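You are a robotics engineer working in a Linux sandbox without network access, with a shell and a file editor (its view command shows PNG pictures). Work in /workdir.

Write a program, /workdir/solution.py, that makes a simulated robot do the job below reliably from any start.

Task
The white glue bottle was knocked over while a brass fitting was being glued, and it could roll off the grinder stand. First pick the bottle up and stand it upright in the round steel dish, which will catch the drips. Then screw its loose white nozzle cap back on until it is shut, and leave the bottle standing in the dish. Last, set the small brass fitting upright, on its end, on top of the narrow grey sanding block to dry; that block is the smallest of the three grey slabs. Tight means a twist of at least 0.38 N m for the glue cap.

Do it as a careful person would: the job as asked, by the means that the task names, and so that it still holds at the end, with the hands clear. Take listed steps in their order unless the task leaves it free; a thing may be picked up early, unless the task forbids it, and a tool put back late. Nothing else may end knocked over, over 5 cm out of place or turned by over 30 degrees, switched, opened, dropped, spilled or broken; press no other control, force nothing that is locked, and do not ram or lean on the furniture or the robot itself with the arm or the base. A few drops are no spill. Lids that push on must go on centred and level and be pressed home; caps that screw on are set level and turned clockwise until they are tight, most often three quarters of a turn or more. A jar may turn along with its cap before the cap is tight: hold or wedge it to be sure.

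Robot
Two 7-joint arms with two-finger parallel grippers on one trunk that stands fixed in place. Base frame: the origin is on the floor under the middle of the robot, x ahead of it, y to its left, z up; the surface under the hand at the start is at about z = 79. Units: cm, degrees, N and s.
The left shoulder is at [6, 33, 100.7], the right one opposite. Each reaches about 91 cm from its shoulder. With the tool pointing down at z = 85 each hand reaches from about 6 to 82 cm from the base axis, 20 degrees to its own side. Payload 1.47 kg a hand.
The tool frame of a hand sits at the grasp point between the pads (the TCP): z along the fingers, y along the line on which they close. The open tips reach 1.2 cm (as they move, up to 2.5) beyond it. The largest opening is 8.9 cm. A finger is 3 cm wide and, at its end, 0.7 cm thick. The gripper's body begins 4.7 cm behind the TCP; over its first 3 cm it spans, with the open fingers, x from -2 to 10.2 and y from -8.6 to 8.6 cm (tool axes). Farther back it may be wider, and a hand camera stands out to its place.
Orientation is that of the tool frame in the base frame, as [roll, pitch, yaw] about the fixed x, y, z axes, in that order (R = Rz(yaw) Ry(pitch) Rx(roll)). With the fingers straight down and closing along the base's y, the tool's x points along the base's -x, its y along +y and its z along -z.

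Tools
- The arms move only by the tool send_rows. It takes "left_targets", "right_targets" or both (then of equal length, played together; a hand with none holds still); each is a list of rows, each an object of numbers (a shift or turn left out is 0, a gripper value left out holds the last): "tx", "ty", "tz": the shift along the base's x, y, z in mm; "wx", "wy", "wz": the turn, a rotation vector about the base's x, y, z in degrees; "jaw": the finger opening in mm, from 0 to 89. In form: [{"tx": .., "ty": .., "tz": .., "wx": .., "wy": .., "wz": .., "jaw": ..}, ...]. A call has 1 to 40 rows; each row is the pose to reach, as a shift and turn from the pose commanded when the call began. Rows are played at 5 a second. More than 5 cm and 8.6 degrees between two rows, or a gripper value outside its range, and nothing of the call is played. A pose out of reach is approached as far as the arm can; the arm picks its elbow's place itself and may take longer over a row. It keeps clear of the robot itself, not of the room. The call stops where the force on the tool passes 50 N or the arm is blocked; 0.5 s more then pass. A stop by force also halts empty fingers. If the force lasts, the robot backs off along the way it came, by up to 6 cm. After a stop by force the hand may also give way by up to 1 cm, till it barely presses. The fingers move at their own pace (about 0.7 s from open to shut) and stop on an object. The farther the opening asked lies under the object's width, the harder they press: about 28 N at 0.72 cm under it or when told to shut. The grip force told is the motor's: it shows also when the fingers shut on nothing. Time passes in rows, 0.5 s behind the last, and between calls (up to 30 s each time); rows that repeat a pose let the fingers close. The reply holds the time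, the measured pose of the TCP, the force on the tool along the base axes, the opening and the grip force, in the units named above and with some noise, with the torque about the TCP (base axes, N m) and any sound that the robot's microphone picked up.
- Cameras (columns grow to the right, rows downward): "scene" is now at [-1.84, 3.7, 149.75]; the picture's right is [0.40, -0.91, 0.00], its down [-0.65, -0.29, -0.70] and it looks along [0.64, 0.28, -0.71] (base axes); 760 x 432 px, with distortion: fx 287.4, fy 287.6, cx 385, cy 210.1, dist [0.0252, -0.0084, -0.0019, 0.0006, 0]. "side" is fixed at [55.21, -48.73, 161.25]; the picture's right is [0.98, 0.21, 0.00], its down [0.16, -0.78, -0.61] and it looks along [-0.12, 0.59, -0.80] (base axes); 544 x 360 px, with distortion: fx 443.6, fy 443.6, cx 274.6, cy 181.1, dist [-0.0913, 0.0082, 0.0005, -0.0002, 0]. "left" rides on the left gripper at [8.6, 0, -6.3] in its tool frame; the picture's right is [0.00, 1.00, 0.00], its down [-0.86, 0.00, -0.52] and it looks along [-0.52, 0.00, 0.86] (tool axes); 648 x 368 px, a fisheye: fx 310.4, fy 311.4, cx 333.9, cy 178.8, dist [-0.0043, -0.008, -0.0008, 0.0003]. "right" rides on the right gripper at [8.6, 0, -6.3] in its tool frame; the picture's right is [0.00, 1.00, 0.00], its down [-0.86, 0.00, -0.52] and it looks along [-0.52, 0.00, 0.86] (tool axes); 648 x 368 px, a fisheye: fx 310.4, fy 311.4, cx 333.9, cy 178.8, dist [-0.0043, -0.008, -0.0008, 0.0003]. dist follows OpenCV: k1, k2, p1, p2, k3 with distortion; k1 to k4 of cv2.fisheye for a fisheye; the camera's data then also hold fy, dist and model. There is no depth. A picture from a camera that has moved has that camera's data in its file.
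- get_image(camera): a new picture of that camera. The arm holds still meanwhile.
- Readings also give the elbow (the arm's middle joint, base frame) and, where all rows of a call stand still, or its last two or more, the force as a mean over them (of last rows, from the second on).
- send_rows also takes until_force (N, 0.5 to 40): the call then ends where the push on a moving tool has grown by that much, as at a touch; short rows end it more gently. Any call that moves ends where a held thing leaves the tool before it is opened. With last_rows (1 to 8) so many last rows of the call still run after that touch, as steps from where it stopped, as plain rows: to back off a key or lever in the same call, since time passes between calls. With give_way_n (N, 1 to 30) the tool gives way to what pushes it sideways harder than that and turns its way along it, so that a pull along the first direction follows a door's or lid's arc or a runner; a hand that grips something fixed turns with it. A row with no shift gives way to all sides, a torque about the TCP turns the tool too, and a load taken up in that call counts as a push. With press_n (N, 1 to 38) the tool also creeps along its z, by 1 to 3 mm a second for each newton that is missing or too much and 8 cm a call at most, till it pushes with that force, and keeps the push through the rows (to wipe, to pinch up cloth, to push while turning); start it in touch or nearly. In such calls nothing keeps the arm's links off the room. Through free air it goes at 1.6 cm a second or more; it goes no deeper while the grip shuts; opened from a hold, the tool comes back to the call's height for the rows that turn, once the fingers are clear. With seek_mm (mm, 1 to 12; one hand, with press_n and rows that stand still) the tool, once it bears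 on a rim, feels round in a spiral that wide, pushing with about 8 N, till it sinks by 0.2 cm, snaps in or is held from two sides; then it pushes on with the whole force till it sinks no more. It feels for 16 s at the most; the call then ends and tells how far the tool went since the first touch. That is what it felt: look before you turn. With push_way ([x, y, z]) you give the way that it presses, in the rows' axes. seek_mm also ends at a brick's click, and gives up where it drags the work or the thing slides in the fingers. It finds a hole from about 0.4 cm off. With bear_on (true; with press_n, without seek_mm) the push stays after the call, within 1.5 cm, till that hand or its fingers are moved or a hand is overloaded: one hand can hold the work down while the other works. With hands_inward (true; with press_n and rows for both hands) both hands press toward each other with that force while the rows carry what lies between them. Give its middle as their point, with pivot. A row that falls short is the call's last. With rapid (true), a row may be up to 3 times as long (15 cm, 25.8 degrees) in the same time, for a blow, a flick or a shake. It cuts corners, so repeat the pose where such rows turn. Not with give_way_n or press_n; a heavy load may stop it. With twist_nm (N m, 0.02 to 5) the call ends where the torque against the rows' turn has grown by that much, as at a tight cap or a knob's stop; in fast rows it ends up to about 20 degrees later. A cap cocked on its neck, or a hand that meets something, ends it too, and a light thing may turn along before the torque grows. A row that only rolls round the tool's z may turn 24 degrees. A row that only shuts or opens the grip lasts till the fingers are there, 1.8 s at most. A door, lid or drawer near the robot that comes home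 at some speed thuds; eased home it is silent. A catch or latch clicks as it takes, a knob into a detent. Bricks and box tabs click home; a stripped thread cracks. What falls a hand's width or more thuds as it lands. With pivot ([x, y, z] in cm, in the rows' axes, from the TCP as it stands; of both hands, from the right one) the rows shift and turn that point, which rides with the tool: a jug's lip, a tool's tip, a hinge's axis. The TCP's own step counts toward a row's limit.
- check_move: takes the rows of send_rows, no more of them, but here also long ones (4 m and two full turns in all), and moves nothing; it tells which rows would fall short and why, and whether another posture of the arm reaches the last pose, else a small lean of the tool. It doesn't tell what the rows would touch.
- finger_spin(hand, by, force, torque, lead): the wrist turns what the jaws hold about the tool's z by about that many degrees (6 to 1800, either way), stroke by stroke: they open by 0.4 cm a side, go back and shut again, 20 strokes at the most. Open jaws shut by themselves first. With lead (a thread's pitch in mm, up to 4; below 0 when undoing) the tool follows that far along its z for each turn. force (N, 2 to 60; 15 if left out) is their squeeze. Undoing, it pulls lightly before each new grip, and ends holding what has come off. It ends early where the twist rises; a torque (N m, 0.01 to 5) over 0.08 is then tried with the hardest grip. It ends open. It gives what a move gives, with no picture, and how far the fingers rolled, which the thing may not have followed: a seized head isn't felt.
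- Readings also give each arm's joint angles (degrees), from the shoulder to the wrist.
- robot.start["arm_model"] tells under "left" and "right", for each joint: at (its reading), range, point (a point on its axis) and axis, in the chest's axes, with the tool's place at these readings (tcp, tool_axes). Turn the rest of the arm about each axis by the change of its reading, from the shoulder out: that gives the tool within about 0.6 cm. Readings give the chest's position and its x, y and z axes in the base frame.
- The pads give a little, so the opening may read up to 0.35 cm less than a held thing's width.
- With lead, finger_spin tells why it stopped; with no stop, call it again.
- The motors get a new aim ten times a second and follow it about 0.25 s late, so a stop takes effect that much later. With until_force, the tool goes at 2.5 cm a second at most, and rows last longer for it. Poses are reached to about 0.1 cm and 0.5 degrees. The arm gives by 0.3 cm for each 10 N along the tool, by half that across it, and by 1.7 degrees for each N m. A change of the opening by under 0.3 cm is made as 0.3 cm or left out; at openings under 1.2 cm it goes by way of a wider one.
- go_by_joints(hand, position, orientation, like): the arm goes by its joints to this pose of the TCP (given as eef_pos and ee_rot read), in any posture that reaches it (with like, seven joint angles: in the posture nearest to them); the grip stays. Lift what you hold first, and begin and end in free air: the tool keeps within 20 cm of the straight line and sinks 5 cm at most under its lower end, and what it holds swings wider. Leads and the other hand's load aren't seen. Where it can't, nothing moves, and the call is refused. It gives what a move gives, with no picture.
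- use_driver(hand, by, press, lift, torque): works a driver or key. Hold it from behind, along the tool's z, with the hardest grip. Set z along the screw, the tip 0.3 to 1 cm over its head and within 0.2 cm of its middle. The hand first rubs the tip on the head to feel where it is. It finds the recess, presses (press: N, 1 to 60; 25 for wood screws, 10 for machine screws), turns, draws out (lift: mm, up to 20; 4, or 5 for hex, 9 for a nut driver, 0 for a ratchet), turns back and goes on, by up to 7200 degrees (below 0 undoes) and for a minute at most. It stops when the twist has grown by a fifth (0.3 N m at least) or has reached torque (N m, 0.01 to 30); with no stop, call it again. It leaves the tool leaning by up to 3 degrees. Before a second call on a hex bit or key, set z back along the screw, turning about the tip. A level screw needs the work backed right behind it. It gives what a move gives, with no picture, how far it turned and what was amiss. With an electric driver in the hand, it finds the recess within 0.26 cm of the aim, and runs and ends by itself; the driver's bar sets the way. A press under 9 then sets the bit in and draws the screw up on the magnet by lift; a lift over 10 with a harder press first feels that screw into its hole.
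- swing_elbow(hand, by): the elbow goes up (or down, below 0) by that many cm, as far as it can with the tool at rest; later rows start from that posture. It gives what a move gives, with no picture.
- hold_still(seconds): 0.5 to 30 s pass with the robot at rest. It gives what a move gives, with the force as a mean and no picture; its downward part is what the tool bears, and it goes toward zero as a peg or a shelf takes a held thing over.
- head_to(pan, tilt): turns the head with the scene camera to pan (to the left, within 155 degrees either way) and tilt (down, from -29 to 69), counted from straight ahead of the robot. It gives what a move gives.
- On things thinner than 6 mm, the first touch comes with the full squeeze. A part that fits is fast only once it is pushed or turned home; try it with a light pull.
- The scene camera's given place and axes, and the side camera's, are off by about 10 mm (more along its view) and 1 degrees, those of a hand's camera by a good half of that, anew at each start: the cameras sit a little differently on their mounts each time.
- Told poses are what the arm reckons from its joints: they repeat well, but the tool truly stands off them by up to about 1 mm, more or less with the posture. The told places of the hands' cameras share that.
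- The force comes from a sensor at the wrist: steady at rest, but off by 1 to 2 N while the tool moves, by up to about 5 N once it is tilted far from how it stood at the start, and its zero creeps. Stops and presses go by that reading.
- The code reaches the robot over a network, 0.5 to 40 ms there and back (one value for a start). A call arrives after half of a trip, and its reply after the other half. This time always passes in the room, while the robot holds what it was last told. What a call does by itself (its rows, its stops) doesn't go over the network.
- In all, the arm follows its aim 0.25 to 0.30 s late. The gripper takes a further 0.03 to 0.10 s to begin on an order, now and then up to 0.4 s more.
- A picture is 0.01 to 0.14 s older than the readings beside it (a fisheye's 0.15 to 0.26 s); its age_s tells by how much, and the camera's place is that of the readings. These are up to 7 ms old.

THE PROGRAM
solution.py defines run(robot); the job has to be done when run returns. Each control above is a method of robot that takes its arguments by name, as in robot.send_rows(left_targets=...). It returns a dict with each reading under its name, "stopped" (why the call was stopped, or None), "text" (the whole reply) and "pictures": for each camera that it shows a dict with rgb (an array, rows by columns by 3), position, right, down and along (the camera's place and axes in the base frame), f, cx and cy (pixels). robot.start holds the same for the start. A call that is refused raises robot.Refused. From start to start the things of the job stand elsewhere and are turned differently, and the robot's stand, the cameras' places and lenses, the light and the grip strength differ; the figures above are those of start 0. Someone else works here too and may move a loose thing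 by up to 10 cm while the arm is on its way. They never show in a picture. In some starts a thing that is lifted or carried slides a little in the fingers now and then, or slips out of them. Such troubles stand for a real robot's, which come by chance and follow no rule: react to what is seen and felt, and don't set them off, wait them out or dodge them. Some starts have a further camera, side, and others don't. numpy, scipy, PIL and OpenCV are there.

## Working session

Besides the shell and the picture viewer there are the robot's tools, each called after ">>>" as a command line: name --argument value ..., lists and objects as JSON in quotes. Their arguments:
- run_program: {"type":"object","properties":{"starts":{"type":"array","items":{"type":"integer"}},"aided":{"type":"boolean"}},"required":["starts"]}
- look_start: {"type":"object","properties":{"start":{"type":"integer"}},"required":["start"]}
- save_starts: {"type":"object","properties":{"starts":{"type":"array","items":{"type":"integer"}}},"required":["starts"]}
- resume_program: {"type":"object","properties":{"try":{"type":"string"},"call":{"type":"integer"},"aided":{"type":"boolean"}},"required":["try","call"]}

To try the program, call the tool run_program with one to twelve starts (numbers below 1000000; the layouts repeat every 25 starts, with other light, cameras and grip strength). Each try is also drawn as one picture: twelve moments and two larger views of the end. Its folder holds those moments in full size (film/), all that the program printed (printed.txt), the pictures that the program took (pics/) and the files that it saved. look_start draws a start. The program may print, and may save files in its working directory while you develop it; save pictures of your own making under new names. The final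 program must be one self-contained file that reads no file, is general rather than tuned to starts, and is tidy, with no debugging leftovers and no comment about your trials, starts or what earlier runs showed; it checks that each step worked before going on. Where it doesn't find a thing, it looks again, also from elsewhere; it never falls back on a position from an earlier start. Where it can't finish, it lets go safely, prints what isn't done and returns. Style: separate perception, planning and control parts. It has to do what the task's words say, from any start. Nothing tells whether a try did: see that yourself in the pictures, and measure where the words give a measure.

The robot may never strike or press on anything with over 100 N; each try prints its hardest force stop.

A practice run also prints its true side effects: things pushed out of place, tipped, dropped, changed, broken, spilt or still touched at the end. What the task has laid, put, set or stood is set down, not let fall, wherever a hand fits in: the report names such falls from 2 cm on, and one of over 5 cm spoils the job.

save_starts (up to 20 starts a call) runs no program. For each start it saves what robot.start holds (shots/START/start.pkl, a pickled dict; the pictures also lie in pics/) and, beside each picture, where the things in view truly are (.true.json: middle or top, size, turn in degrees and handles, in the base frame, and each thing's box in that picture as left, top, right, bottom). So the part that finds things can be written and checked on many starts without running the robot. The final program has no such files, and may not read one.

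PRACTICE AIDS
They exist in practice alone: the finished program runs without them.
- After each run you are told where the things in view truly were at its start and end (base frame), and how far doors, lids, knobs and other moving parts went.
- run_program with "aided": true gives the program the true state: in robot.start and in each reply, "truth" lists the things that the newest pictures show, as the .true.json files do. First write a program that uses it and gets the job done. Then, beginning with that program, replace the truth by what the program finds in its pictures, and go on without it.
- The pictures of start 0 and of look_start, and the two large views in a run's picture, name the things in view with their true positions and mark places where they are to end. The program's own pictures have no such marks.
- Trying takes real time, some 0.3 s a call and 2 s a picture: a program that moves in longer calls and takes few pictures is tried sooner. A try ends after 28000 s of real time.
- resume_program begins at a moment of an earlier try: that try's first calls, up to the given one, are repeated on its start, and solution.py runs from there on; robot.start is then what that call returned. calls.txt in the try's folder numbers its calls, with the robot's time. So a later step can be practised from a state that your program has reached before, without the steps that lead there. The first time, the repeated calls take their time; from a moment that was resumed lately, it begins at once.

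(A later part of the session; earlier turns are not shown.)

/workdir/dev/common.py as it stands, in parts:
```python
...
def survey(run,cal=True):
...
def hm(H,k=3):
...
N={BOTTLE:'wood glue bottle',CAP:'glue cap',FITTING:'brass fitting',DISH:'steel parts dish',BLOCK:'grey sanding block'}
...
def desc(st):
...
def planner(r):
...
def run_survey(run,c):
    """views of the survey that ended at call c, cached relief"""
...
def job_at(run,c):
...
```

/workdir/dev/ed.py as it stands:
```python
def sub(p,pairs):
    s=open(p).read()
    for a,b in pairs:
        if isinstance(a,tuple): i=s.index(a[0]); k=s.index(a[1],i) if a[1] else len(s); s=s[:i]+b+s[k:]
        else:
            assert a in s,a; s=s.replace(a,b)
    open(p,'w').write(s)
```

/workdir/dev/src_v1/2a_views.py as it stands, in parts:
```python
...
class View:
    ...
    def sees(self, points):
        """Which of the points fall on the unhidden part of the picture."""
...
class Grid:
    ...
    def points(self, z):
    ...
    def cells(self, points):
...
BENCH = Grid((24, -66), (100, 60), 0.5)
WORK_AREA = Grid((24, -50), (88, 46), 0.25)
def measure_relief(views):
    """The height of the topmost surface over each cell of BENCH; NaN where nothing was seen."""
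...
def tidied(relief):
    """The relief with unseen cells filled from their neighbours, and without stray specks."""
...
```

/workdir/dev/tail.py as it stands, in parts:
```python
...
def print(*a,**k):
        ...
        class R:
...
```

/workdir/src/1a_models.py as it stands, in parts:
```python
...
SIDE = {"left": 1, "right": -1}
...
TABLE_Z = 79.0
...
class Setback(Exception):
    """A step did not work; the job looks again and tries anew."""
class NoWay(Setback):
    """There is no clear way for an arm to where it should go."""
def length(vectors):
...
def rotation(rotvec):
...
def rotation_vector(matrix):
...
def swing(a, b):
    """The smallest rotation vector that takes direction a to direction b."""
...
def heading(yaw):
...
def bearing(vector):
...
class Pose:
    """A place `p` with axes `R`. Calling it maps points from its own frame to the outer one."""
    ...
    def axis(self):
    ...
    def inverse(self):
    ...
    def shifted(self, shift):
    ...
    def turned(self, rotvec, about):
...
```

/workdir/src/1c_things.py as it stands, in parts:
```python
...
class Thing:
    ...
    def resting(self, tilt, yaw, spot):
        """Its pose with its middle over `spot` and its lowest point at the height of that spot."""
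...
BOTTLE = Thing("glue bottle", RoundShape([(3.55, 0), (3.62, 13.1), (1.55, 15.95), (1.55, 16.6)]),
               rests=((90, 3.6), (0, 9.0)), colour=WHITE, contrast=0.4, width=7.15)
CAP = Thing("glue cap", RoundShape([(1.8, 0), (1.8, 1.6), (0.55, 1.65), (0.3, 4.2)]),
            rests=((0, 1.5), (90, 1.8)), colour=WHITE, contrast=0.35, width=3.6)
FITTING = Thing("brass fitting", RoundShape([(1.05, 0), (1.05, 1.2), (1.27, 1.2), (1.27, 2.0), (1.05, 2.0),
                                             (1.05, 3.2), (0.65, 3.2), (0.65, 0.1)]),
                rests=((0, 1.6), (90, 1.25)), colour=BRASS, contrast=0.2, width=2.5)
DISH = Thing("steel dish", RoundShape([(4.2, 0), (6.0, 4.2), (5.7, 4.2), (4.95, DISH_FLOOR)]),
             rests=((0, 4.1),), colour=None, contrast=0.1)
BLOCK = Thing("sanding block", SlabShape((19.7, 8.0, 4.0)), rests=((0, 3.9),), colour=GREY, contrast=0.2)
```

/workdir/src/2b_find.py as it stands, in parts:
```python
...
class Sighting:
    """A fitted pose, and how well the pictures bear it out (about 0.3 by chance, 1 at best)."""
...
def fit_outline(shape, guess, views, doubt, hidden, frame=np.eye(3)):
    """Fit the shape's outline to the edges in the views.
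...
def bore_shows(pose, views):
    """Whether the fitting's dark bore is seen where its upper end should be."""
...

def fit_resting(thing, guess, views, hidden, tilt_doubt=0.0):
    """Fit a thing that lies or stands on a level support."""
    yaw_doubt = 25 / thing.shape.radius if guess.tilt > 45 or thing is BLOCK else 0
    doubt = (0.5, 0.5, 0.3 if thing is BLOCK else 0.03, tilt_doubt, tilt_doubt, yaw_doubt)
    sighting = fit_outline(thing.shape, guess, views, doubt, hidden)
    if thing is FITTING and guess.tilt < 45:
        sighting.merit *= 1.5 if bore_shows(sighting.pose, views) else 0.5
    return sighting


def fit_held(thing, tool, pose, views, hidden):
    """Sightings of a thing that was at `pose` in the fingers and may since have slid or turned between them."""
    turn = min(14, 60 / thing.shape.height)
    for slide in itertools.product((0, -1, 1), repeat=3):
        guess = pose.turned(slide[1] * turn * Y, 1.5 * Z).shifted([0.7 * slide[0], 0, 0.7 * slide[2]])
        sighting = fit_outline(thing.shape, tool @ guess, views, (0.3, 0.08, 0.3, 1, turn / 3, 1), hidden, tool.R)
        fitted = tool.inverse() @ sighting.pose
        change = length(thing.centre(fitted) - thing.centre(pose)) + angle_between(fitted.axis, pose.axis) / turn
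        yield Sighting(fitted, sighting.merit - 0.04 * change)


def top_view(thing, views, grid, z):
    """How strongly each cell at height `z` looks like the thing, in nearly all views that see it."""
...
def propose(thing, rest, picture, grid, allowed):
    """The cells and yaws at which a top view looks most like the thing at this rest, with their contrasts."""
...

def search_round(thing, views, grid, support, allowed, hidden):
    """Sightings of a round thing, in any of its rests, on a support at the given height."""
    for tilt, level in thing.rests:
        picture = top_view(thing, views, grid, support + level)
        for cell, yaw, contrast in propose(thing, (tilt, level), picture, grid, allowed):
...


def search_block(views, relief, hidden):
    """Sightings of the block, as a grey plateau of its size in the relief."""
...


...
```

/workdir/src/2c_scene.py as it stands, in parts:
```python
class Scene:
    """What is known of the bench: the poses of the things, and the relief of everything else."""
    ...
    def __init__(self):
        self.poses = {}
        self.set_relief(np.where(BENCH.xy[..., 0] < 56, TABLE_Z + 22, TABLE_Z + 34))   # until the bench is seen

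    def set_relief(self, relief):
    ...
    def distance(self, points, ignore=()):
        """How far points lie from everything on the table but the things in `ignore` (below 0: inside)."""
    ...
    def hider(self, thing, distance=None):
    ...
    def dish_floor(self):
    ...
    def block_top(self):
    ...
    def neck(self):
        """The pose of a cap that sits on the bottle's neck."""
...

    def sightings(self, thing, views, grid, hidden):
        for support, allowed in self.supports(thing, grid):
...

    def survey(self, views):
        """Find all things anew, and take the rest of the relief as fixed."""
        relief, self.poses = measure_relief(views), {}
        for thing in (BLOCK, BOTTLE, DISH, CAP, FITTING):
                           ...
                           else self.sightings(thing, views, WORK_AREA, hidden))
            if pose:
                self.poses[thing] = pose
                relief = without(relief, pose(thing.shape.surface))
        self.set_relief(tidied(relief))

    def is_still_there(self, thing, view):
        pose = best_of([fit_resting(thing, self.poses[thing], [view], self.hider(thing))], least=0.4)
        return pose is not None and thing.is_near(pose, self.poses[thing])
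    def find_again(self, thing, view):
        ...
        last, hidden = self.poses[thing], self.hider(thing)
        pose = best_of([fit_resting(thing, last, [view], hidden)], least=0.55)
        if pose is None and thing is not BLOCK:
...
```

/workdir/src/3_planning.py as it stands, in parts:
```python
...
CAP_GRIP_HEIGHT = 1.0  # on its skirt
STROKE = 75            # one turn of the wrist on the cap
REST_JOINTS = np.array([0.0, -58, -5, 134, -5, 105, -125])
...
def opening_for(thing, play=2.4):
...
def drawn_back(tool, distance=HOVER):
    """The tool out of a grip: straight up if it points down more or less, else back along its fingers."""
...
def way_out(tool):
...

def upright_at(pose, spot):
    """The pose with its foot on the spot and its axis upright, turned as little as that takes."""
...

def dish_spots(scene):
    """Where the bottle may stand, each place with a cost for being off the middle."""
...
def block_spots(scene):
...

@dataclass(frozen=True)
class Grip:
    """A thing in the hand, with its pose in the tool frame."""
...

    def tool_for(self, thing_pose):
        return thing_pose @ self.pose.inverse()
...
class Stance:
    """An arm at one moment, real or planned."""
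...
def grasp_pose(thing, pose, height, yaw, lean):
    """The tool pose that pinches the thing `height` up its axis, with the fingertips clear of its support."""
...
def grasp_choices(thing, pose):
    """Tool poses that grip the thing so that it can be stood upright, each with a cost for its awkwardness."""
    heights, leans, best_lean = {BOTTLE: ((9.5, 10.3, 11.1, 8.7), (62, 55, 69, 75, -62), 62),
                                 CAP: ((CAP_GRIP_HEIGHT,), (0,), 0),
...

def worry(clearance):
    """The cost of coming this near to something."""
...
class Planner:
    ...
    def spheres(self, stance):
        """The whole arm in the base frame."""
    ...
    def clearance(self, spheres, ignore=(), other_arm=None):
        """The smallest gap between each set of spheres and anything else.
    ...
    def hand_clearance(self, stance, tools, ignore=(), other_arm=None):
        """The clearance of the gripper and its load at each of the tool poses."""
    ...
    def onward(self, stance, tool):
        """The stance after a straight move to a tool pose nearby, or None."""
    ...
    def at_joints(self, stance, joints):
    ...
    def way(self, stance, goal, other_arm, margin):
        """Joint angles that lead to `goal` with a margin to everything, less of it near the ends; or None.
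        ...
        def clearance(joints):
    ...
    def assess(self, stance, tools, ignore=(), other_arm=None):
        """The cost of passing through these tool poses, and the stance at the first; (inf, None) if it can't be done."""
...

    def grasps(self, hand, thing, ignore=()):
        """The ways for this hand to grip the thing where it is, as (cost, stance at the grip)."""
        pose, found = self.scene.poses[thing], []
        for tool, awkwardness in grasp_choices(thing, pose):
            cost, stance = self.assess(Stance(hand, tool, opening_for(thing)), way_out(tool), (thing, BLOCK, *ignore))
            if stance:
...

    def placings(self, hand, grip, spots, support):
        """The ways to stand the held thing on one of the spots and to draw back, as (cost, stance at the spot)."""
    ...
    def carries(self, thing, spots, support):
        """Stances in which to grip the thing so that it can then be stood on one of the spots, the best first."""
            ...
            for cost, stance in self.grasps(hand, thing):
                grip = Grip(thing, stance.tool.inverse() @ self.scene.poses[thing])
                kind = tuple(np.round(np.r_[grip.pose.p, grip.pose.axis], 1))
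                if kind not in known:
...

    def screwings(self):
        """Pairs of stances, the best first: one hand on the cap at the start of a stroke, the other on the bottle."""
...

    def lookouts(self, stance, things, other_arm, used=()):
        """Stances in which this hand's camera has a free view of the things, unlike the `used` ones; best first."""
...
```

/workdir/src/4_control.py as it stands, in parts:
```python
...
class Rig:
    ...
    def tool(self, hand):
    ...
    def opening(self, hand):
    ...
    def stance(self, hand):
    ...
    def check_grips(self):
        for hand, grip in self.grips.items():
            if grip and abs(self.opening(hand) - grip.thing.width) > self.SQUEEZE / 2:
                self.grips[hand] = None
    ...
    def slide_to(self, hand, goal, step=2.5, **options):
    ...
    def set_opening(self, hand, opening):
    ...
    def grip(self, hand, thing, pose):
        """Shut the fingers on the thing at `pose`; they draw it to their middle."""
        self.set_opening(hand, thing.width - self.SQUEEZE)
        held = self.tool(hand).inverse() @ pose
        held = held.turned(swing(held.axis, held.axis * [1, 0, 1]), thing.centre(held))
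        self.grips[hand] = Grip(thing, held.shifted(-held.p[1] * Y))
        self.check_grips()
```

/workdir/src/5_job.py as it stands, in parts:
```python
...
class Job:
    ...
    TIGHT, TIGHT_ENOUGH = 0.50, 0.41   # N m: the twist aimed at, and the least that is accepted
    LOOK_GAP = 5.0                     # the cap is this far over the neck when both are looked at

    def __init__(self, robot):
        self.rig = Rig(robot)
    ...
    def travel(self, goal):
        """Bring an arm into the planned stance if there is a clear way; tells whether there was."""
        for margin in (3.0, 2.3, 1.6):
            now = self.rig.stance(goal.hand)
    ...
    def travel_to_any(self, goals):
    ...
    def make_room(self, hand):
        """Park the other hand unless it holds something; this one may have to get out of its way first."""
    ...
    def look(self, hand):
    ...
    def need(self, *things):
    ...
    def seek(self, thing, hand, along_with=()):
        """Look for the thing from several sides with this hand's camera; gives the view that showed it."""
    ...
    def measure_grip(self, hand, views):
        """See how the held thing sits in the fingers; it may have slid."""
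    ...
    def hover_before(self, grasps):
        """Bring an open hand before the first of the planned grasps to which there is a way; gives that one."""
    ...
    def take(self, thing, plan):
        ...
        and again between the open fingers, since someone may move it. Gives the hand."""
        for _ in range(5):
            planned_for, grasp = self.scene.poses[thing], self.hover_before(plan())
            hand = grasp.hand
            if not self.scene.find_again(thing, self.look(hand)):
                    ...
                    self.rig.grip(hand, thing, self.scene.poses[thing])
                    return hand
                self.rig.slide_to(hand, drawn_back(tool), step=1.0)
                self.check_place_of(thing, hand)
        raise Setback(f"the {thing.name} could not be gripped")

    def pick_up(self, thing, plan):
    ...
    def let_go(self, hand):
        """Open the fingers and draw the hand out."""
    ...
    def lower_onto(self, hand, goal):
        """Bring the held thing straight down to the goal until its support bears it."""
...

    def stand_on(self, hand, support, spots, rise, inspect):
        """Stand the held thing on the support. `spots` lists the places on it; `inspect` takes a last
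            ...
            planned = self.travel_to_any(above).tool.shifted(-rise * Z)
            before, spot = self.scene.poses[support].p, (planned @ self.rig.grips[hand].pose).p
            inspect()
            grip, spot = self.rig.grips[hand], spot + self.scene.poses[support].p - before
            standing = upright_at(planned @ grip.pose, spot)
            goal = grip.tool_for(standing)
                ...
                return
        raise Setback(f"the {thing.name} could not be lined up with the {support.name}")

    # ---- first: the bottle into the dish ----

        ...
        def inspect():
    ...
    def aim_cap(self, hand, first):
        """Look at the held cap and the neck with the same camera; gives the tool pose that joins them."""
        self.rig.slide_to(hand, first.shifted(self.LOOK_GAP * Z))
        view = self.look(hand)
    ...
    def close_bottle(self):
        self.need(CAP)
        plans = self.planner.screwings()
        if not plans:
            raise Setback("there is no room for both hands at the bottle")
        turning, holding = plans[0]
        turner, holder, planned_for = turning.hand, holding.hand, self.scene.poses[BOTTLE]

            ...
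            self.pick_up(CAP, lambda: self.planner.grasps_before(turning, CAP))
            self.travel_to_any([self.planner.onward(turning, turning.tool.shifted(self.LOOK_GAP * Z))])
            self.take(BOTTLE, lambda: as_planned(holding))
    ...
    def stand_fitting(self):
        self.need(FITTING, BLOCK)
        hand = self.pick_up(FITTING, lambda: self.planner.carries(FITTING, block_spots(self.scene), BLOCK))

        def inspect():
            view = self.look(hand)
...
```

```bash
cd /workdir && cat > /tmp/e.py <<'E'
exec(open('dev/ed.py').read())
sub('src/2b_find.py',[
(('def fit_resting(','def fit_held('),'''def fit_resting(thing, guess, views, hidden, doubt=0.5):
    """Fit a thing that lies or stands on a level support, in the views nearest to it."""
    centre = thing.centre(guess)
    views = sorted((view for view in views if view.sees(guess(thing.shape.surface)).any()),
                   key=lambda view: length(view.pose.p - centre))[:20 if thing is BLOCK else 6]
    yaw_doubt = 50 / thing.shape.radius if guess.tilt > 45 or thing is BLOCK else 0
    return fit_outline(thing.shape, guess, views, doubt * np.array([1, 1, 0.6 if thing is BLOCK else 0.06, 0, 0, yaw_doubt]), hidden)


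def refits(thing, pose, views, hidden):
    """Sightings of a thing at its last pose, and near it."""
    return [fit_resting(thing, pose, views, hidden, doubt) for doubt in (0.12, 0.5)]


'''),
(('def search_round(','def search_block('),'''def search_round(thing, views, grid, support, allowed, hidden, relief=None):
    """Sightings of a round thing, in any of its rests, on a support at the given height.
    A relief that still holds the thing helps to make it stand out."""
    for tilt, level in thing.rests:
        picture = top_view(thing, views, grid, support + level)
        if relief is not None:
            picture += np.float32(thing.contrast) * (relief[BENCH.cells(grid.xy)] > support + level)
        for cell, yaw, contrast in propose(thing, (tilt, level), picture, grid, allowed):
            for turn in (0, 180) if tilt else (0,):
                sighting = fit_resting(thing, thing.resting(tilt, yaw + turn, np.r_[grid.xy[cell], support]), views, hidden)
                if thing is FITTING and not tilt:
                    sighting.merit *= 1.3 if bore_shows(sighting.pose, views) else 0.5
                yield Sighting(sighting.pose, sighting.merit * min(1, contrast / thing.contrast))


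''')])
sub('src/2c_scene.py',[
('''    def sightings(self, thing, views, grid, hidden):''','''    def sightings(self, thing, views, grid, hidden, relief=None):'''),
('''support, allowed, hidden)
        if thing is CAP''','''support, allowed, hidden, relief)
        if thing is CAP'''),
(('''        relief, self.poses = measure_relief(views), {}''','''            if pose:
                self.poses[thing] = pose
                relief = w'''),'''        relief, earlier, self.poses = measure_relief(views), self.poses, {}
        for thing in (BLOCK, BOTTLE, DISH, CAP, FITTING):
            self.relief, hidden = tidied(relief), self.hider(thing, self.distance_to_things)
            found = (search_block(views, relief, hidden) if thing is BLOCK else
                     self.sightings(thing, views, WORK_AREA, hidden, self.relief if thing is BOTTLE else None))
            pose = best_of([*found, *(refits(thing, earlier[thing], views, hidden) if thing in earlier else ())])
'''),
('''best_of([fit_resting(thing, self.poses[thing], [view], self.hider(thing))], least=0.4)''','''best_of(refits(thing, self.poses[thing], [view], self.hider(thing)), least=0.4)'''),
('''best_of([fit_resting(thing, last, [view], hidden)], least=0.55)''','''best_of(refits(thing, last, [view], hidden), least=0.55)'''),
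])
E
python3 /tmp/e.py; cat > /tmp/t.py <<'E'
exec(open('/workdir/dev/common.py').read())
_bo=best_of
def best_of(s,least=0.5):
    s=list(s); print(' ',sorted([round(float(x.merit),2) for x in s])[::-1][:3],end=''); return _bo(s,least)
sets=[a.split(':') for a in sys.argv[1:]]
for r,c in sets:
    V,H,T=run_survey(r,int(c))
    _mr=measure_relief; measure_relief=lambda v:H.copy()
    S=Scene(); t=time.time(); print(r,c,end=''); S.survey(V); print(f' {time.time()-t:.0f}s'); measure_relief=_mr
    print('    ',*[f"{t.name[-4:]} {length(t.centre(p)-T[N[t]]['centre']):.2f}/{p.tilt:.0f}" if N[t] in T else f"{t.name[-4:]} {t.centre(p).round(1)}/{p.tilt:.0f}" for t,p in S.poses.items()])
E
ls runs/01[2456]*/scene???.pkl | sed 's/runs.//;s/.scene/:/;s/.pkl//' | tr '\n' ' '; python3 /tmp/t.py 016_start19:264 016_start19:332 012_start0:222
```

```text
012_start0:072 012_start0:158 012_start0:222 012_start0:286 012_start0:350 012_start0:414 012_start0:478 014_start0:078 014_start0:282 015_start19:078 015_start19:178 015_start19:277 015_start2:078 015_start21:077 015_start5:077 015_start5:189 016_start19:075 016_start19:264 016_start19:332 016_start24:074 016_start24:307 016_start24:432 016_start8:074 016_start9:073 016_start9:211 016_start9:308 016_start19 264  [0.75, 0.37, 0.34]  [0.67, 0.43, 0.42]  [0.63]  [0.75, 0.5, 0.36]  [0.56, 0.56, 0.23] 17s
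     lock 0.43/0 ttle 0.17/0 dish 0.08/0  cap 0.17/0 ting 0.09/90
016_start19 332  [0.72, 0.41, 0.36]  [0.67, 0.41, 0.39]  [0.68]  [0.79, 0.42, 0.35]  [0.65, 0.65, 0.24] 16s
     lock 0.42/0 ttle 0.18/0 dish 0.11/0  cap 0.18/0 ting 0.07/90
012_start0 222  [0.74, 0.54, 0.43]  [0.77, 0.5, 0.37]  [0.7, 0.7]  [0.82, 0.4, 0.37]  [0.71, 0.27, 0.25] 16s
     lock 0.46/0 ttle 0.14/0 dish 0.11/0  cap 0.07/0 ting 0.05/0
```

```bash
cd /workdir && grep -n -B8 -A3 'no clear way' runs/016_start9/log.txt | cut -c1-170 | head -50; ls runs/016_start9/state*; cat > /tmp/tc.py <<'E'
exec(open('/workdir/dev/common.py').read())
for run,c in [a.split(':') for a in sys.argv[1:]]:
    j=job_at(run,int(c)); pl=j.planner; t=time.time(); plans=pl.screwings(); print(run,len(plans),f'{time.time()-t:.0f}s')
    for turning,holding in plans[:5]:
        above=pl.onward(turning,turning.tool.shifted(5*Z)); above=replace(above,opening=3.6)
        hover=pl.onward(holding,drawn_back(holding.tool))
        rest=pl.at_joints(holding,REST_JOINTS); t=time.time(); oa=pl.spheres(above)
        w=[pl.way(rest,hover.joints,oa,m) is not None for m in (3,1.6)]
        print(desc(turning)[:42],desc(holding)[:48],w,f'{time.time()-t:.0f}s',[pl.clearance(pl.spheres(s),(),o).round(1) for s in (hover,rest) for o in (None,oa)])
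E
```

```text
13-170s c111 find steel dish right True [0.57] err [ 0.24 -0.09  0.  ] tilt 0.0/0 true [46.4, -4.3, 81.1]
14-170s c111 done: stand the glue bottle in the dish
15-170s c111 STEP close_bottle
16-190s c119 travel left [35.  -4.9 90.8] yaw-120 lean-0 6s True [ 30   6  23 121  -3  54 115] off 5
17-191s c121 find glue cap left True [0.86] err [ 0.03 -0.03  0.  ] tilt 0.0/0 true [35.0, -5.0, 81.1]
18-197s c125 still glue cap True [0.8] err [ 0.03 -0.03  0.  ] tilt 0.0/0 true [35.0, -5.0, 81.1]
19-205s c130 travel left [ 45.9  -4.3 104.8] yaw-75 lean-0 5s True [ 33  14  12  87  -3  80 150] off 1
20-207s c131 travel right [39.5  2.1 93.4] yaw-45 lean69 9s False [   0  -58   -5  134   -5  105 -125] off 89
21:207s c131 setback: there is no clear way to a grip
22-219s c133 travel left [35.1 -5.  85.8] yaw-120 lean-0 12s True [ 35  10  18 124  -5  46 116] off 1
23-226s c136 stop stopped in ro the force on the tool change [('left', [35.1, -5.05, 81.78], [0.1, 0.4, 0.6])]
24-302s c211 survey 59s lock [67.9  6.6 83.7] 0 ttle [45.8 -4.4 88.8] 0 dish [46.4 -4.3 81.1] 0  cap [35.1 -5.  81.1] 0 ting [45.  10.9 80.6] 0
25-302s c211 STEP close_bottle
26-344s c218 travel left [35.1 -5.  90.8] yaw60 lean-0 6s True [ 32   6  21 120  -3  54 -66] off 3
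27-345s c220 find glue cap left True [0.77] err [-0.01  0.02 -0.01] tilt 0.0/0 true [35.1, -5.1, 81.1]
28-352s c224 still glue cap True [0.83] err [-0.01  0.02 -0.01] tilt 0.0/0 true [35.1, -5.1, 81.1]
29-359s c228 travel left [ 45.8  -4.4 104.8] yaw90 lean-0 4s True [ 32  14  13  87  -3  80 -45] off 0
30-360s c229 travel right [39.4  2.  93.4] yaw-45 lean69 8s False [  -1  -58   -5  134   -5  105 -125] off 89
31:360s c229 setback: there is no clear way to a grip
32-372s c231 travel left [35.1 -5.1 85.8] yaw60 lean-0 10s True [ 34  10  19 124  -5  46 -63] off 2
33-379s c234 stop stopped in ro the force on the tool change [('left', [35.08, -5.13, 81.82], [0.3, 0.3, 0.4])]
34-451s c308 survey 67s lock [67.8  6.6 83.7] 0 ttle [45.8 -4.3 88.8] 0 dish [46.4 -4.3 81.1] 0  cap [35.1 -5.  81.1] 0 ting [45.  11.  80.6] 0
runs/016_start9/state073.pkl
runs/016_start9/state111.pkl
runs/016_start9/state211.pkl
runs/016_start9/state308.pkl
runs/016_start9/state377.pkl
```

```bash
cd /workdir && python3 /tmp/tc.py 016_start9:111; cat > /tmp/tc2.py <<'E'
exec(open('/workdir/dev/common.py').read())
j=job_at('016_start9',111); pl=j.planner
for h in SIDE:
    seen=set()
    for c,s in pl.grasps(h,BOTTLE,(CAP,)):
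        k=desc(s).split(' yaw')[1].split()[0]
        if k not in seen and s.tool.R[2,0]<0: seen.add(k); print(f'{c:.1f}',desc(s))
E
python3 /tmp/tc2.py
```

```text
016_start9 492 4s
l p[45.9 -4.3 99.8] yaw-75 lean-0 q[ 32  1 r p[45.4 -3.8 90.2] yaw-45 lean69 q[ 37  28  29  [False, False] 5s [np.float64(5.6), np.float64(3.8), np.float64(14.5), np.float64(12.6)]
l p[45.9 -4.3 99.8] yaw105 lean-0 q[ 32  1 r p[45.4 -3.8 90.2] yaw-45 lean69 q[ 37  28  29  [False, True] 3s [np.float64(5.6), np.float64(3.8), np.float64(14.5), np.float64(11.9)]
l p[45.9 -4.3 99.8] yaw90 lean-0 q[ 32  14 r p[45.4 -3.8 90.2] yaw-45 lean69 q[ 37  28  29  [False, True] 3s [np.float64(5.6), np.float64(3.8), np.float64(14.5), np.float64(11.1)]
l p[45.9 -4.3 99.8] yaw-75 lean-0 q[ 32  1 r p[45.3 -4.  90.2] yaw-30 lean69 q[ 27  20  38  [True, True] 3s [np.float64(5.6), np.float64(4.9), np.float64(14.5), np.float64(12.6)]
l p[45.9 -4.3 99.8] yaw105 lean-0 q[ 32  1 r p[45.3 -4.  90.2] yaw-30 lean69 q[ 27  20  38  [True, True] 3s [np.float64(5.6), np.float64(5.1), np.float64(14.5), np.float64(11.9)]
2.0 l p[45.7 -3.7 90.3] yaw-75 lean55 q[ 45   6  -9 134 102  33  51]
2.2 l p[45.6 -3.8 90.2] yaw-60 lean62 q[ 63   5 -24 137 138  29  30]
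2.6 l p[45.3 -4.  90.2] yaw-30 lean62 q[ -68  -36  115  150    1  -42 -143]
2.8 l p[45.3 -4.3 91.9] yaw0 lean55 q[ 13   9  44 130 -89  48 -56]
2.8 l p[45.3 -4.1 91.1] yaw-15 lean55 q[ -14    9   64  135 -107   35  -54]
3.0 l p[45.4 -4.7 91.8] yaw45 lean62 q[ 45  35  26  94 -67  97 -44]
3.1 l p[45.4 -3.8 90.2] yaw-45 lean69 q[  89   38  -54  148  -14  -67 -147]
3.4 l p[45.3 -4.4 91.9] yaw15 lean55 q[ 27  16  36 121 -78  64 -54]
3.5 l p[45.3 -4.6 91.8] yaw30 lean62 q[ 38  27  32 109 -75  85 -46]
3.9 l p[45.6 -4.8 91.1] yaw60 lean55 q[ 47  42  23  79 -55 103 -42]
6.8 l p[45.9 -3.7 91.9] yaw-90 lean55 q[ 35   8  -6 128  82  47  56]
1.2 r p[45.4 -3.9 90.2] yaw-45 lean62 q[ 35  24  28 114 -67  88 -39]
1.2 r p[45.6 -3.8 90.2] yaw-60 lean62 q[ 41  32  23 100 -58  99 -37]
1.3 r p[45.3 -4.  90.2] yaw-30 lean62 q[ 26  16  36 127 -77  76 -42]
1.6 r p[45.7 -3.7 90.3] yaw-75 lean55 q[ 40  36  20  88 -47 103 -35]
1.9 r p[45.3 -4.1 90.2] yaw-15 lean62 q[ 10   8  48 138 -89  62 -43]
3.0 r p[45.3 -4.3 91.9] yaw0 lean55 q[-21 -12  65 143 -90  27 -53]
4.0 r p[45.5 -4.7 91.9] yaw45 lean55 q[124 -21 -89 160   6 -34 152]
4.3 r p[45.3 -4.5 91.8] yaw15 lean62 q[ -49  -54   88  159  -19  -34 -108]
4.8 r p[45.6 -4.8 91.1] yaw60 lean55 q[ 69  -7 -37 144 114  22  44]
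9.0 r p[45.3 -4.6 90.9] yaw30 lean75 q[ 12  31  31 157  13 -82 166]
```

```bash
cd /workdir && grep -h 'grip brass' runs/01[456]*/log.txt | cut -c1-140; cat > /tmp/e.py <<'E'
exec(open('dev/ed.py').read())
sub('src/2c_scene.py',[
('''        self.poses = {}
        self.set_relief(''','''        self.poses = {}
        self.bare = np.zeros(BENCH.shape, bool)   # where the table top itself was seen
        self.set_relief('''),
('''        self.set_relief(tidied(relief))

    def is_still''','''        self.bare = ndimage.uniform_filter(1.0 * (np.abs(relief - TABLE_Z) < 0.7), 11) > 0.8
        self.set_relief(tidied(relief))

    def is_still'''),
])
sub('src/3_planning.py',[
('''@dataclass(frozen=True)
class Grip:''','''def table_spots(scene, thing):
    """A few roomy places on the table, not far from the thing."""
    spots = BENCH.points(TABLE_Z)[::10, ::10][scene.bare[::10, ::10]]
    costs = 20 / scene.distance(spots + 2 * Z, (thing,)).clip(0.1) + length(spots - scene.poses[thing].p) / 15
    return [(spots[index], costs[index]) for index in np.argsort(costs)[:4]]


@dataclass(frozen=True)
class Grip:'''),
('''    def tool_for(self, thing_pose):''','''    @staticmethod
    def on(thing, pose, tool):
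        """The grip that comes of shutting the fingers on the thing: they draw it to their middle."""
        held = tool.inverse() @ pose
        if thing is FITTING and held.axis[2] > 0:   # either end can be its top
            held = held.turned(180 * Y, thing.centre(held))
        held = held.turned(swing(held.axis, held.axis * [1, 0, 1]), thing.centre(held))
        return Grip(thing, held.shifted(-held.p[1] * Y))

    def tool_for(self, thing_pose):'''),
(('''    heights, leans, best_lean = {BOTTLE''','''def worry('''),'''    lies = pose.tilt > 45
    if thing is BOTTLE:
        heights, leans = (9.5, 10.3, 11.1, 8.7), (62, 55, 69, 75, -62)
    elif lies:
        heights, leans = (1.6,), (58, 50, 42, 66, 74, -42, -50)
    else:
        heights, leans = ((CAP_GRIP_HEIGHT,), (0,)) if thing is CAP else ((1.6,), (0, 15, -15, 25, -25, 35, -35))
    for height, lean in itertools.product(heights, leans):
        cost = 0.3 * abs(height - heights[0]) + min(abs(lean - leans[0]), 60) / 30
        if not lies:
            for yaw in range(0, 360, 15):
                yield grasp_pose(thing, pose, height, yaw, lean), cost
        elif pose.tilt - abs(lean) < 60:
            for end in (0, 180) if thing is FITTING else (0,):
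                yaw = bearing(np.sign(lean) * pose.axis) + end
                yield grasp_pose(thing, pose, height, yaw, lean - np.sign(lean) * pose.tilt), cost


'''),
('''                grip = Grip(thing, stance.tool.inverse() @ self.scene.poses[thing])
''','''                grip = Grip.on(thing, self.scene.poses[thing], stance.tool)
'''),
('''    def lookouts(self''','''    def screwing(self):
        """The best of those pairs in which the holding hand can get past the other while that waits over the neck."""
        pairs = self.screwings()
        for turning, holding in pairs[:48:3]:
            waiting = self.onward(turning, turning.tool.shifted(LOOK_GAP * Z))
            before = self.onward(holding, drawn_back(holding.tool))
            parked = self.at_joints(holding, REST_JOINTS)
            if waiting and before and self.way(parked, before.joints, self.spheres(waiting), MARGINS[0]) is not None:
                return turning, holding
        if not pairs:
            raise NoWay("there is no room for both hands at the bottle")
        return pairs[0]

    def lookouts(self'''),
('''STROKE = 75 ''','''LOOK_GAP = 5.0         # the cap is this far over the neck when both are looked at
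MARGINS = (3.0, 2.3, 1.6)   # kept to everything on an arm's way: the first that leaves a way
STROKE = 75 '''),
])
sub('src/4_control.py',[
(('''        """Shut the fingers on the thing at''',None),'''        self.set_opening(hand, thing.width - self.SQUEEZE)
        self.grips[hand] = Grip.on(thing, pose, self.tool(hand))
        self.check_grips()


'''),
('''if grip and abs(self.opening(hand) - grip.thing.width) > self.SQUEEZE / 2:''','''if grip and not 0.3 - self.SQUEEZE < self.opening(hand) - grip.thing.width < 0.6:'''),
])
sub('src/5_job.py',[
('''    LOOK_GAP = 5.0                     # the cap is this far over the neck when both are looked at
''',''),
('for margin in (3.0, 2.3, 1.6):','for margin in MARGINS:'),
('first.shifted(self.LOOK_GAP * Z)','first.shifted(LOOK_GAP * Z)'),
('turning.tool.shifted(self.LOOK_GAP * Z)','turning.tool.shifted(LOOK_GAP * Z)'),
('''        for _ in range(5):
            planned_for, grasp = self.scene.poses[thing], self.hover_before(plan())
''','''        def times_tried(stance):
            return sum(length(rotation_vector(stance.tool.R @ tool.R.T)) < 20 for tool in tried)

        tried = []
        for _ in range(5):
            planned_for, grasp = self.scene.poses[thing], self.hover_before(sorted(plan(), key=times_tried))
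'''),
('''                    return hand
                self.rig.slide_to(hand, drawn_back(tool), step=1.0)
''','''                    return hand
                tried.append(tool)
                self.rig.slide_to(hand, drawn_back(tool), step=1.0)
'''),
('''            before, spot = self.scene.poses[support].p, (planned @ self.rig.grips[hand].pose).p
            inspect()
            grip, spot = self.rig.grips[hand], spot + self.scene.poses[support].p - before
''','''            off_first = (planned @ self.rig.grips[hand].pose).p - spots(self.scene)[0][0]
            inspect()
            grip, spot = self.rig.grips[hand], spots(self.scene)[0][0] + off_first
'''),
('''could not be lined up with the {support.name}")
''','''could not be lined up with its place")

    def stand_up(self, thing):
        """Stand a small thing that lies on its side on a free part of the table."""
        spots = table_spots(self.scene, thing)
        hand = self.pick_up(thing, lambda: self.planner.carries(thing, spots, None))
        self.stand_on(hand, None, lambda _: spots, 4.0, lambda: self.measure_grip(hand, [self.look(hand)]))
        self.seek(thing, hand)
        if self.scene.poses[thing].tilt > 45:
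            raise Setback(f"the {thing.name} did not stay upright")
'''),
('''        plans = self.planner.screwings()
        if not plans:
            raise Setback("there is no room for both hands at the bottle")
        turning, holding = plans[0]
''','''        if self.scene.poses[CAP].tilt > 45:
            self.stand_up(CAP)
        turning, holding = self.planner.screwing()
'''),
('''        self.need(FITTING, BLOCK)
''','''        self.need(FITTING, BLOCK)
        if self.scene.poses[FITTING].tilt > 45 and not self.planner.carries(FITTING, block_spots(self.scene), BLOCK):
            self.stand_up(FITTING)
'''),
])
E
python3 /tmp/e.py; cat > /tmp/td.py <<'E'
exec(open('/workdir/dev/common.py').read())
V,H,T=run_survey('016_start19',264); measure_relief=lambda v:H.copy()
j=job_at('016_start19',int(sorted(glob.glob('runs/016_start19/state*'))[-1][-7:-4])); S=j.scene; S.survey(V); pl=j.planner
im=hm(S.relief+0.3,3); im[cv2.resize(S.bare[::-1,::-1].astype(np.uint8),None,fx=3,fy=3,interpolation=0)>0]=200
rng=np.random.default_rng(1); P0=dict(S.poses)
for k in range(int(sys.argv[1])):
    thing=(FITTING,CAP)[k%2]; S.poses=dict(P0)
    while True:
        p=np.r_[rng.uniform(34,72),rng.uniform(-25,20),TABLE_Z]
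        if S.distance(p[None]+1.5*Z,(thing,))[0]>2.5: break
    yaw=rng.uniform(0,360); S.poses[thing]=thing.resting(90,yaw,p); t=time.time()
    a=pl.carries(thing,block_spots(S),BLOCK) if thing is FITTING else []
    b=[] if a else pl.carries(thing,table_spots(S,thing),None)
    print(thing.name[-4:],p[:2].round(),round(yaw),len(a),len(b),f'{time.time()-t:.0f}s',desc((a+b)[0])[:48] if a+b else 'NONE')
    cv2.circle(im,(int((60-p[1])*6),int((100-p[0])*6)),6,(0,255,0) if a+b else (0,0,255),-1)
cv2.imwrite('/tmp/a.png',im)
E
python3 /tmp/td.py 24
```

```text
303s c205 grip brass fitting [0.78] [ 0.86 -0.08  3.02] [-0.52  0.   -0.86] 2.46 27.9 err [ 0.01 -0.19  0.03] tilt 5.8/2 true [50.0, 6.0, 82
431s c297 grip brass fitting [0.84] [ 0.84 -0.06  3.1 ] [-0.52 -0.   -0.85] 2.46 27.7 err [ 0.05 -0.03  0.1 ] tilt 6.4/0 true [49.8, 5.8, 82
439s c304 grip brass fitting [0.58] [ 0.11 -0.13  4.11] [-0.56 -0.   -0.83] 2.46 27.9 err [1.61 0.82 0.05] tilt 2.5/12 true [74.7, 3.0, 90.9
316s c202 grip brass fitting [0.63, 0.61, 0.61] [-0.65  0.06  3.22] [ 0.41  0.02 -0.91] 2.77 28.0 err [-0.02 -0.06 -0.04] tilt 1.3/3 true [7
341s c224 grip brass fitting [0.7, 0.69, 0.68] [ 0.81 -0.04  3.28] [-0.49 -0.01 -0.87] 2.45 23.5 err [ 0.32  0.1  -0.2 ] tilt 4.9/1 true [72
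450s c289 grip brass fitting [0.63, 0.63, 0.63] [-0.4   0.1   3.11] [ 0.26  0.01 -0.97] 2.75 28.1 err [-0.09  0.07  0.01] tilt 0.5/0 true [7
315s c197 grip brass fitting [0.67, 0.67, 0.67] [ 0.32 -0.04  3.24] [-0.26 -0.01 -0.97] 2.67 22.1 err [ 0.12  0.02 -0.09] tilt 0.4/0 true [6
ting [39. 18.] 112 16 0 3s l p[40.3 15.7 82.2] yaw-68 lean-48 q[ 30  30  11
 cap [50. -0.] 10 0 0 0s NONE
ting [47. 10.] 109 0 0 0s NONE
 cap [ 49. -16.] 94 0 4 5s r p[ 49.2 -14.9  82.1] yaw94 lean-48 q[ 31  33  
ting [ 63. -12.] 175 9 0 2s l p[ 60.4 -12.2  82.2] yaw175 lean-48 q[ 45  41 
 cap [ 45. -18.] 349 0 0 0s NONE
ting [36. -1.] 165 20 0 3s l p[37.5 -1.7 82.2] yaw-15 lean-48 q[  31   47  
 cap [36.  4.] 307 0 3 3s l p[36.8  3.3 82.2] yaw127 lean40 q[ 35  36  14 
ting [ 57. -13.] 302 8 0 2s l p[ 55.4 -11.5  82.2] yaw122 lean-48 q[  -4   5
 cap [53. -2.] 271 0 3 3s r p[53.4 -2.7 82.2] yaw91 lean40 q[ 23  24   0 1
ting [40. 12.] 246 14 0 3s l p[38.8 10.  82.2] yaw-114 lean-48 q[ 33  22  2
 cap [37. 13.] 310 0 1 2s r p[37.7 12.8 82.1] yaw-50 lean-48 q[  31   31  
ting [42.  4.] 290 20 0 3s l p[41.5  5.7 82.2] yaw110 lean-48 q[  56    4  
 cap [50.  2.] 9 0 0 0s NONE
ting [ 59. -14.] 277 0 0 0s NONE
 cap [42. 12.] 23 0 0 0s NONE
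ting [ 48. -11.] 249 14 0 3s l p[48.7 -9.6 82.3] yaw69 lean-32 q[  28   32   
 cap [41. -7.] 2 0 4 4s r p[41.7 -7.1 82.1] yaw2 lean-48 q[  24   41    
ting [44. -6.] 38 12 0 2s l p[42.3 -7.3 82.2] yaw-142 lean-48 q[ 45  37  2
 cap [58. -8.] 261 0 0 0s NONE
ting [59. -6.] 312 2 0 1s r p[59.7 -6.5 82.3] yaw-48 lean-32 q[  17   45  
 cap [47. -1.] 71 0 0 0s NONE
ting [ 44. -22.] 93 6 0 2s l p[ 43.7 -19.6  82.2] yaw93 lean-48 q[  31   34
 cap [39. -8.] 152 0 4 5s r p[38.1 -7.6 82.1] yaw152 lean-48 q[ 16  11  43
```

View /tmp/a.png

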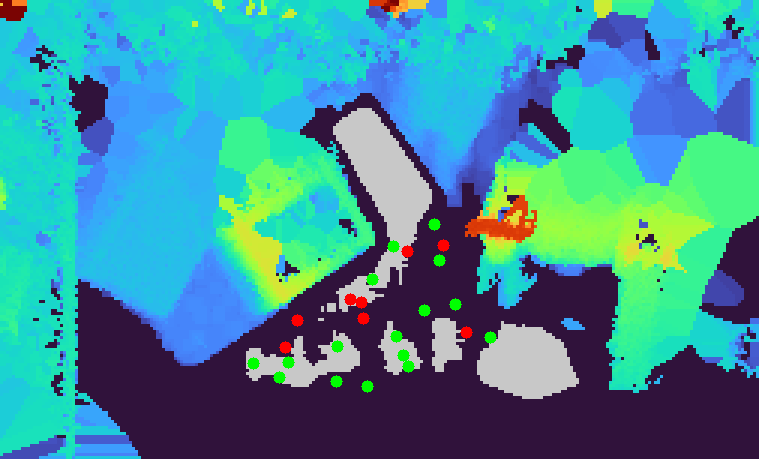

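View /workdir/start0/pics/000_side.png

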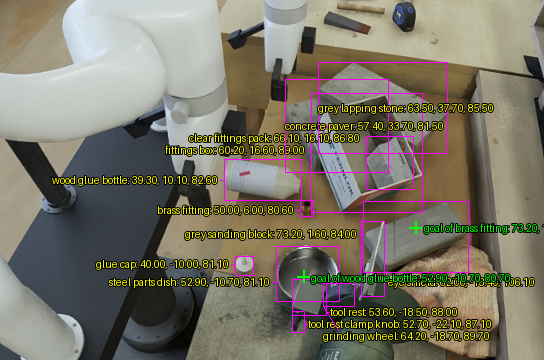

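```bash
cd /workdir && cat > /tmp/e.py <<'E'
exec(open('dev/ed.py').read())
sub('src/2c_scene.py',[
('''self.bare = np.zeros(BENCH.shape, bool)   # where the table top itself was seen''','''self.table = np.zeros(BENCH.shape, bool)   # cells that are well within the table top'''),
('''        self.bare = ndimage.uniform_filter(1.0 * (np.abs(relief - TABLE_Z) < 0.7), 11) > 0.8
''',''),
('''        for thing in (BLOCK, BOTTLE, DISH, CAP, FITTING):
''','''        level = ndimage.binary_opening(np.abs(relief - TABLE_Z) < 0.7)
        self.table = ndimage.binary_erosion(ndimage.binary_closing(level, iterations=10), iterations=7)
        for thing in (BLOCK, BOTTLE, DISH, CAP, FITTING):
'''),
])
sub('src/3_planning.py',[
(('def upright_at(','@dataclass(frozen=True)\nclass Grip'),'''def set_at(pose, spot, axis=Z):
    """The pose with its foot on the spot and its axis this way, turned as little as that takes."""
    return Pose(spot, rotation(swing(pose.axis, axis)) @ pose.R)


def standing_on(spots):
    """Places: upright poses in any spin, each with the cost of its spot."""
    return [(Pose(spot, rotation(spin * Z)), cost) for spot, cost in spots for spin in range(0, 360, 12)]


def dish_places(scene):
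    middle = scene.dish_floor()
    return standing_on([(middle, 0.0)] + [(middle + 0.6 * heading(yaw), 1.5) for yaw in range(0, 360, 90)])


def block_places(scene):
    along = scene.poses[BLOCK].R[:, 0]
    return standing_on([(scene.block_top() + shift * along, 0.3 * abs(shift)) for shift in (0, -3, 3)])


def table_spots(scene, thing):
    """A few roomy spots on the table, not far from the thing, each with a cost."""
    spots = BENCH.points(TABLE_Z)[::10, ::10][scene.table[::10, ::10]]
    costs = 20 / scene.distance(spots + 2 * Z, (thing,)).clip(0.1) + length(spots - scene.poses[thing].p) / 15
    return [(spots[index], costs[index]) for index in np.argsort(costs)[:4]]


'''),
('(58, 50, 42, 66, 74, -42, -50)','(58, 50, 42, 66, 74, 85, -42, -50, -74, -85)'),
('''    def grasps(self, hand, thing, ignore=()):
        """The ways for this hand to grip the thing where it is, as (cost, stance at the grip)."""
        pose, found = self.scene.poses[thing], []
        for tool, awkwardness in grasp_choices(thing, pose):
''','''    def grasps(self, hand, thing, ignore=()):
        """The ways for this hand to grip the thing where it is, as (cost, stance at the grip)."""
        found = []
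        for tool, awkwardness in grasp_choices(thing, self.scene.poses[thing]):
'''),
(('    def placings(','    def screwings('),'''    def placings(self, hand, grip, places, support):
        """The ways to set the held thing in one of the places and to draw back, as (cost, stance at the place)."""
        found = []
        for place, awkwardness in places:
            tool = grip.tool_for(place)
            holding = Stance(hand, tool, grip.thing.width, grip)
            above = [tool.shifted(rise * Z) for rise in (0.5, 2.5, 5)]
            cost, stance = self.assess(holding, above, (support,))
            if stance:
                empty = Stance(hand, tool, opening_for(grip.thing, 1.2))
                cost += worry(self.hand_clearance(empty, way_out(tool), (grip.thing, BLOCK)).min())
                found.append((cost + awkwardness, replace(stance, tool=tool)))
        return sorted((item for item in found if item[0] < np.inf), key=lambda item: item[0])

    def carries(self, thing, places, support=None):
        """Stances in which to grip the thing so that it can then be set in one of the places, the best first."""
        found = []
        for hand in SIDE:
            known = {}
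            for cost, stance in self.grasps(hand, thing):
                grip = Grip.on(thing, self.scene.poses[thing], stance.tool)
                kind = tuple(np.round(np.r_[grip.pose.p, grip.pose.axis], 1))
                if kind not in known:
                    known[kind] = self.placings(hand, grip, places, support)[:8]
                if known[kind]:
                    later = min(more + length(stance.joints - end.joints) / 150 for more, end in known[kind])
                    found.append((cost + later, stance))
        return [stance for _, stance in sorted(found, key=lambda item: item[0])]

    def handy_places(self, thing):
        """Places in which a lying thing can be gripped at the slant that it takes to stand it up."""
        places = []
        for (spot, cost), yaw in itertools.product(table_spots(self.scene, thing), range(0, 360, 30)):
            pose = thing.resting(self.scene.poses[thing].tilt, yaw, spot)
            slanted = way_out(grasp_pose(thing, pose, 1.6, yaw, 45 - pose.tilt))
            cost += min(self.assess(Stance(hand, slanted[0], opening_for(thing)), slanted, (thing,))[0] for hand in SIDE)
            places.append((pose, cost))
        return [place for place in places if place[1] < np.inf]

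'''),
])
s=open('src/5_job.py').read().replace('upright_at(','set_at(').replace('dish_spots','dish_places').replace('block_spots','block_places').replace('self.stand_on(','self.set_down(');open('src/5_job.py','w').write(s)
sub('src/5_job.py',[
(('    def stand_on(','    # ---- first: the bottle'),'''    def set_down(self, hand, support, places, rise, inspect):
        """Set the held thing on the support. `places` lists the places on it; `inspect` takes a last
        look at support and grip while the thing hangs `rise` over its place."""
        thing = self.rig.grips[hand].thing
        for _ in range(4):
            self.make_room(hand)
            placings = self.planner.placings(hand, self.rig.grips[hand], places(self.scene), support)
            above = (self.planner.onward(stance, stance.tool.shifted(rise * Z)) for _, stance in placings)
            planned = self.travel_to_any(above).tool.shifted(-rise * Z)
            place, origin = planned @ self.rig.grips[hand].pose, places(self.scene)[0][0].p
            inspect()
            grip = self.rig.grips[hand]
            place = set_at(planned @ grip.pose, place.p + places(self.scene)[0][0].p - origin, place.axis)
            goal = grip.tool_for(place)
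            stayed = length(self.rig.tool(hand).p - planned.p - rise * Z) < 1
            if stayed and length(goal.p - planned.p) < 1.2 and length(rotation_vector(goal.R @ planned.R.T)) < 6:
                self.lower_onto(hand, goal)
                self.let_go(hand)
                self.scene.poses[thing] = place
                return
        raise Setback(f"the {thing.name} could not be lined up with its place")

    def move_on_table(self, thing, places):
        hand = self.pick_up(thing, lambda: self.planner.carries(thing, places))
        self.set_down(hand, None, lambda _: places, 4.0, lambda: self.measure_grip(hand, [self.look(hand)]))
        self.seek(thing, hand)

    def stand_up(self, thing):
        """Stand a small thing that lies on its side on the table; it may first have to be laid where there is room."""
        places = standing_on(table_spots(self.scene, thing))
        if not self.planner.carries(thing, places):
            self.move_on_table(thing, self.planner.handy_places(thing))
        self.move_on_table(thing, places)
        if self.scene.poses[thing].tilt > 45:
            raise Setback(f"the {thing.name} did not stay upright")

'''),
])
E
python3 /tmp/e.py; sed -i 's/S.bare/S.table/;s/block_spots/block_places/;s/table_spots(S,thing),None)/standing_on(table_spots(S,thing)))/' /tmp/td.py
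sed -i "s/^    print(thing.name/    if not a+b: print('relocate',end=' '); b=pl.carries(thing,pl.handy_places(thing))\n    print(thing.name/" /tmp/td.py; python3 /tmp/td.py 24 | grep -E 'relocate|NONE|cap'
```

```text
relocate  cap [50. -0.] 10 0 2 1s l p[49.2 -0.3 81.9] yaw10 lean-5 q[  30   27    
relocate ting [47. 10.] 109 0 0 1s NONE
 cap [ 49. -16.] 94 0 4 2s r p[ 49.2 -14.9  82.1] yaw94 lean-48 q[ 31  33  
relocate  cap [ 45. -18.] 349 0 2 1s l p[ 44.1 -17.7  81.9] yaw-11 lean-5 q[  42   45
 cap [36.  4.] 307 0 3 4s l p[36.8  3.3 82.2] yaw127 lean40 q[ 35  36  14 
 cap [53. -2.] 271 0 3 3s r p[53.4 -2.7 82.2] yaw91 lean40 q[ 23  24   0 1
 cap [37. 13.] 310 0 1 2s r p[37.7 12.8 82.1] yaw-50 lean-48 q[  31   31  
relocate  cap [50.  2.] 9 0 0 1s NONE
relocate ting [ 59. -14.] 277 0 0 1s NONE
relocate  cap [42. 12.] 23 0 0 1s NONE
 cap [41. -7.] 2 0 4 5s r p[41.7 -7.1 82.1] yaw2 lean-48 q[  24   41    
relocate  cap [58. -8.] 261 0 0 0s NONE
relocate  cap [47. -1.] 71 0 4 2s r p[46.9 -0.9 81.9] yaw71 lean-5 q[ 31  23   9 1
 cap [39. -8.] 152 0 4 4s r p[38.1 -7.6 82.1] yaw152 lean-48 q[ 16  11  43
```

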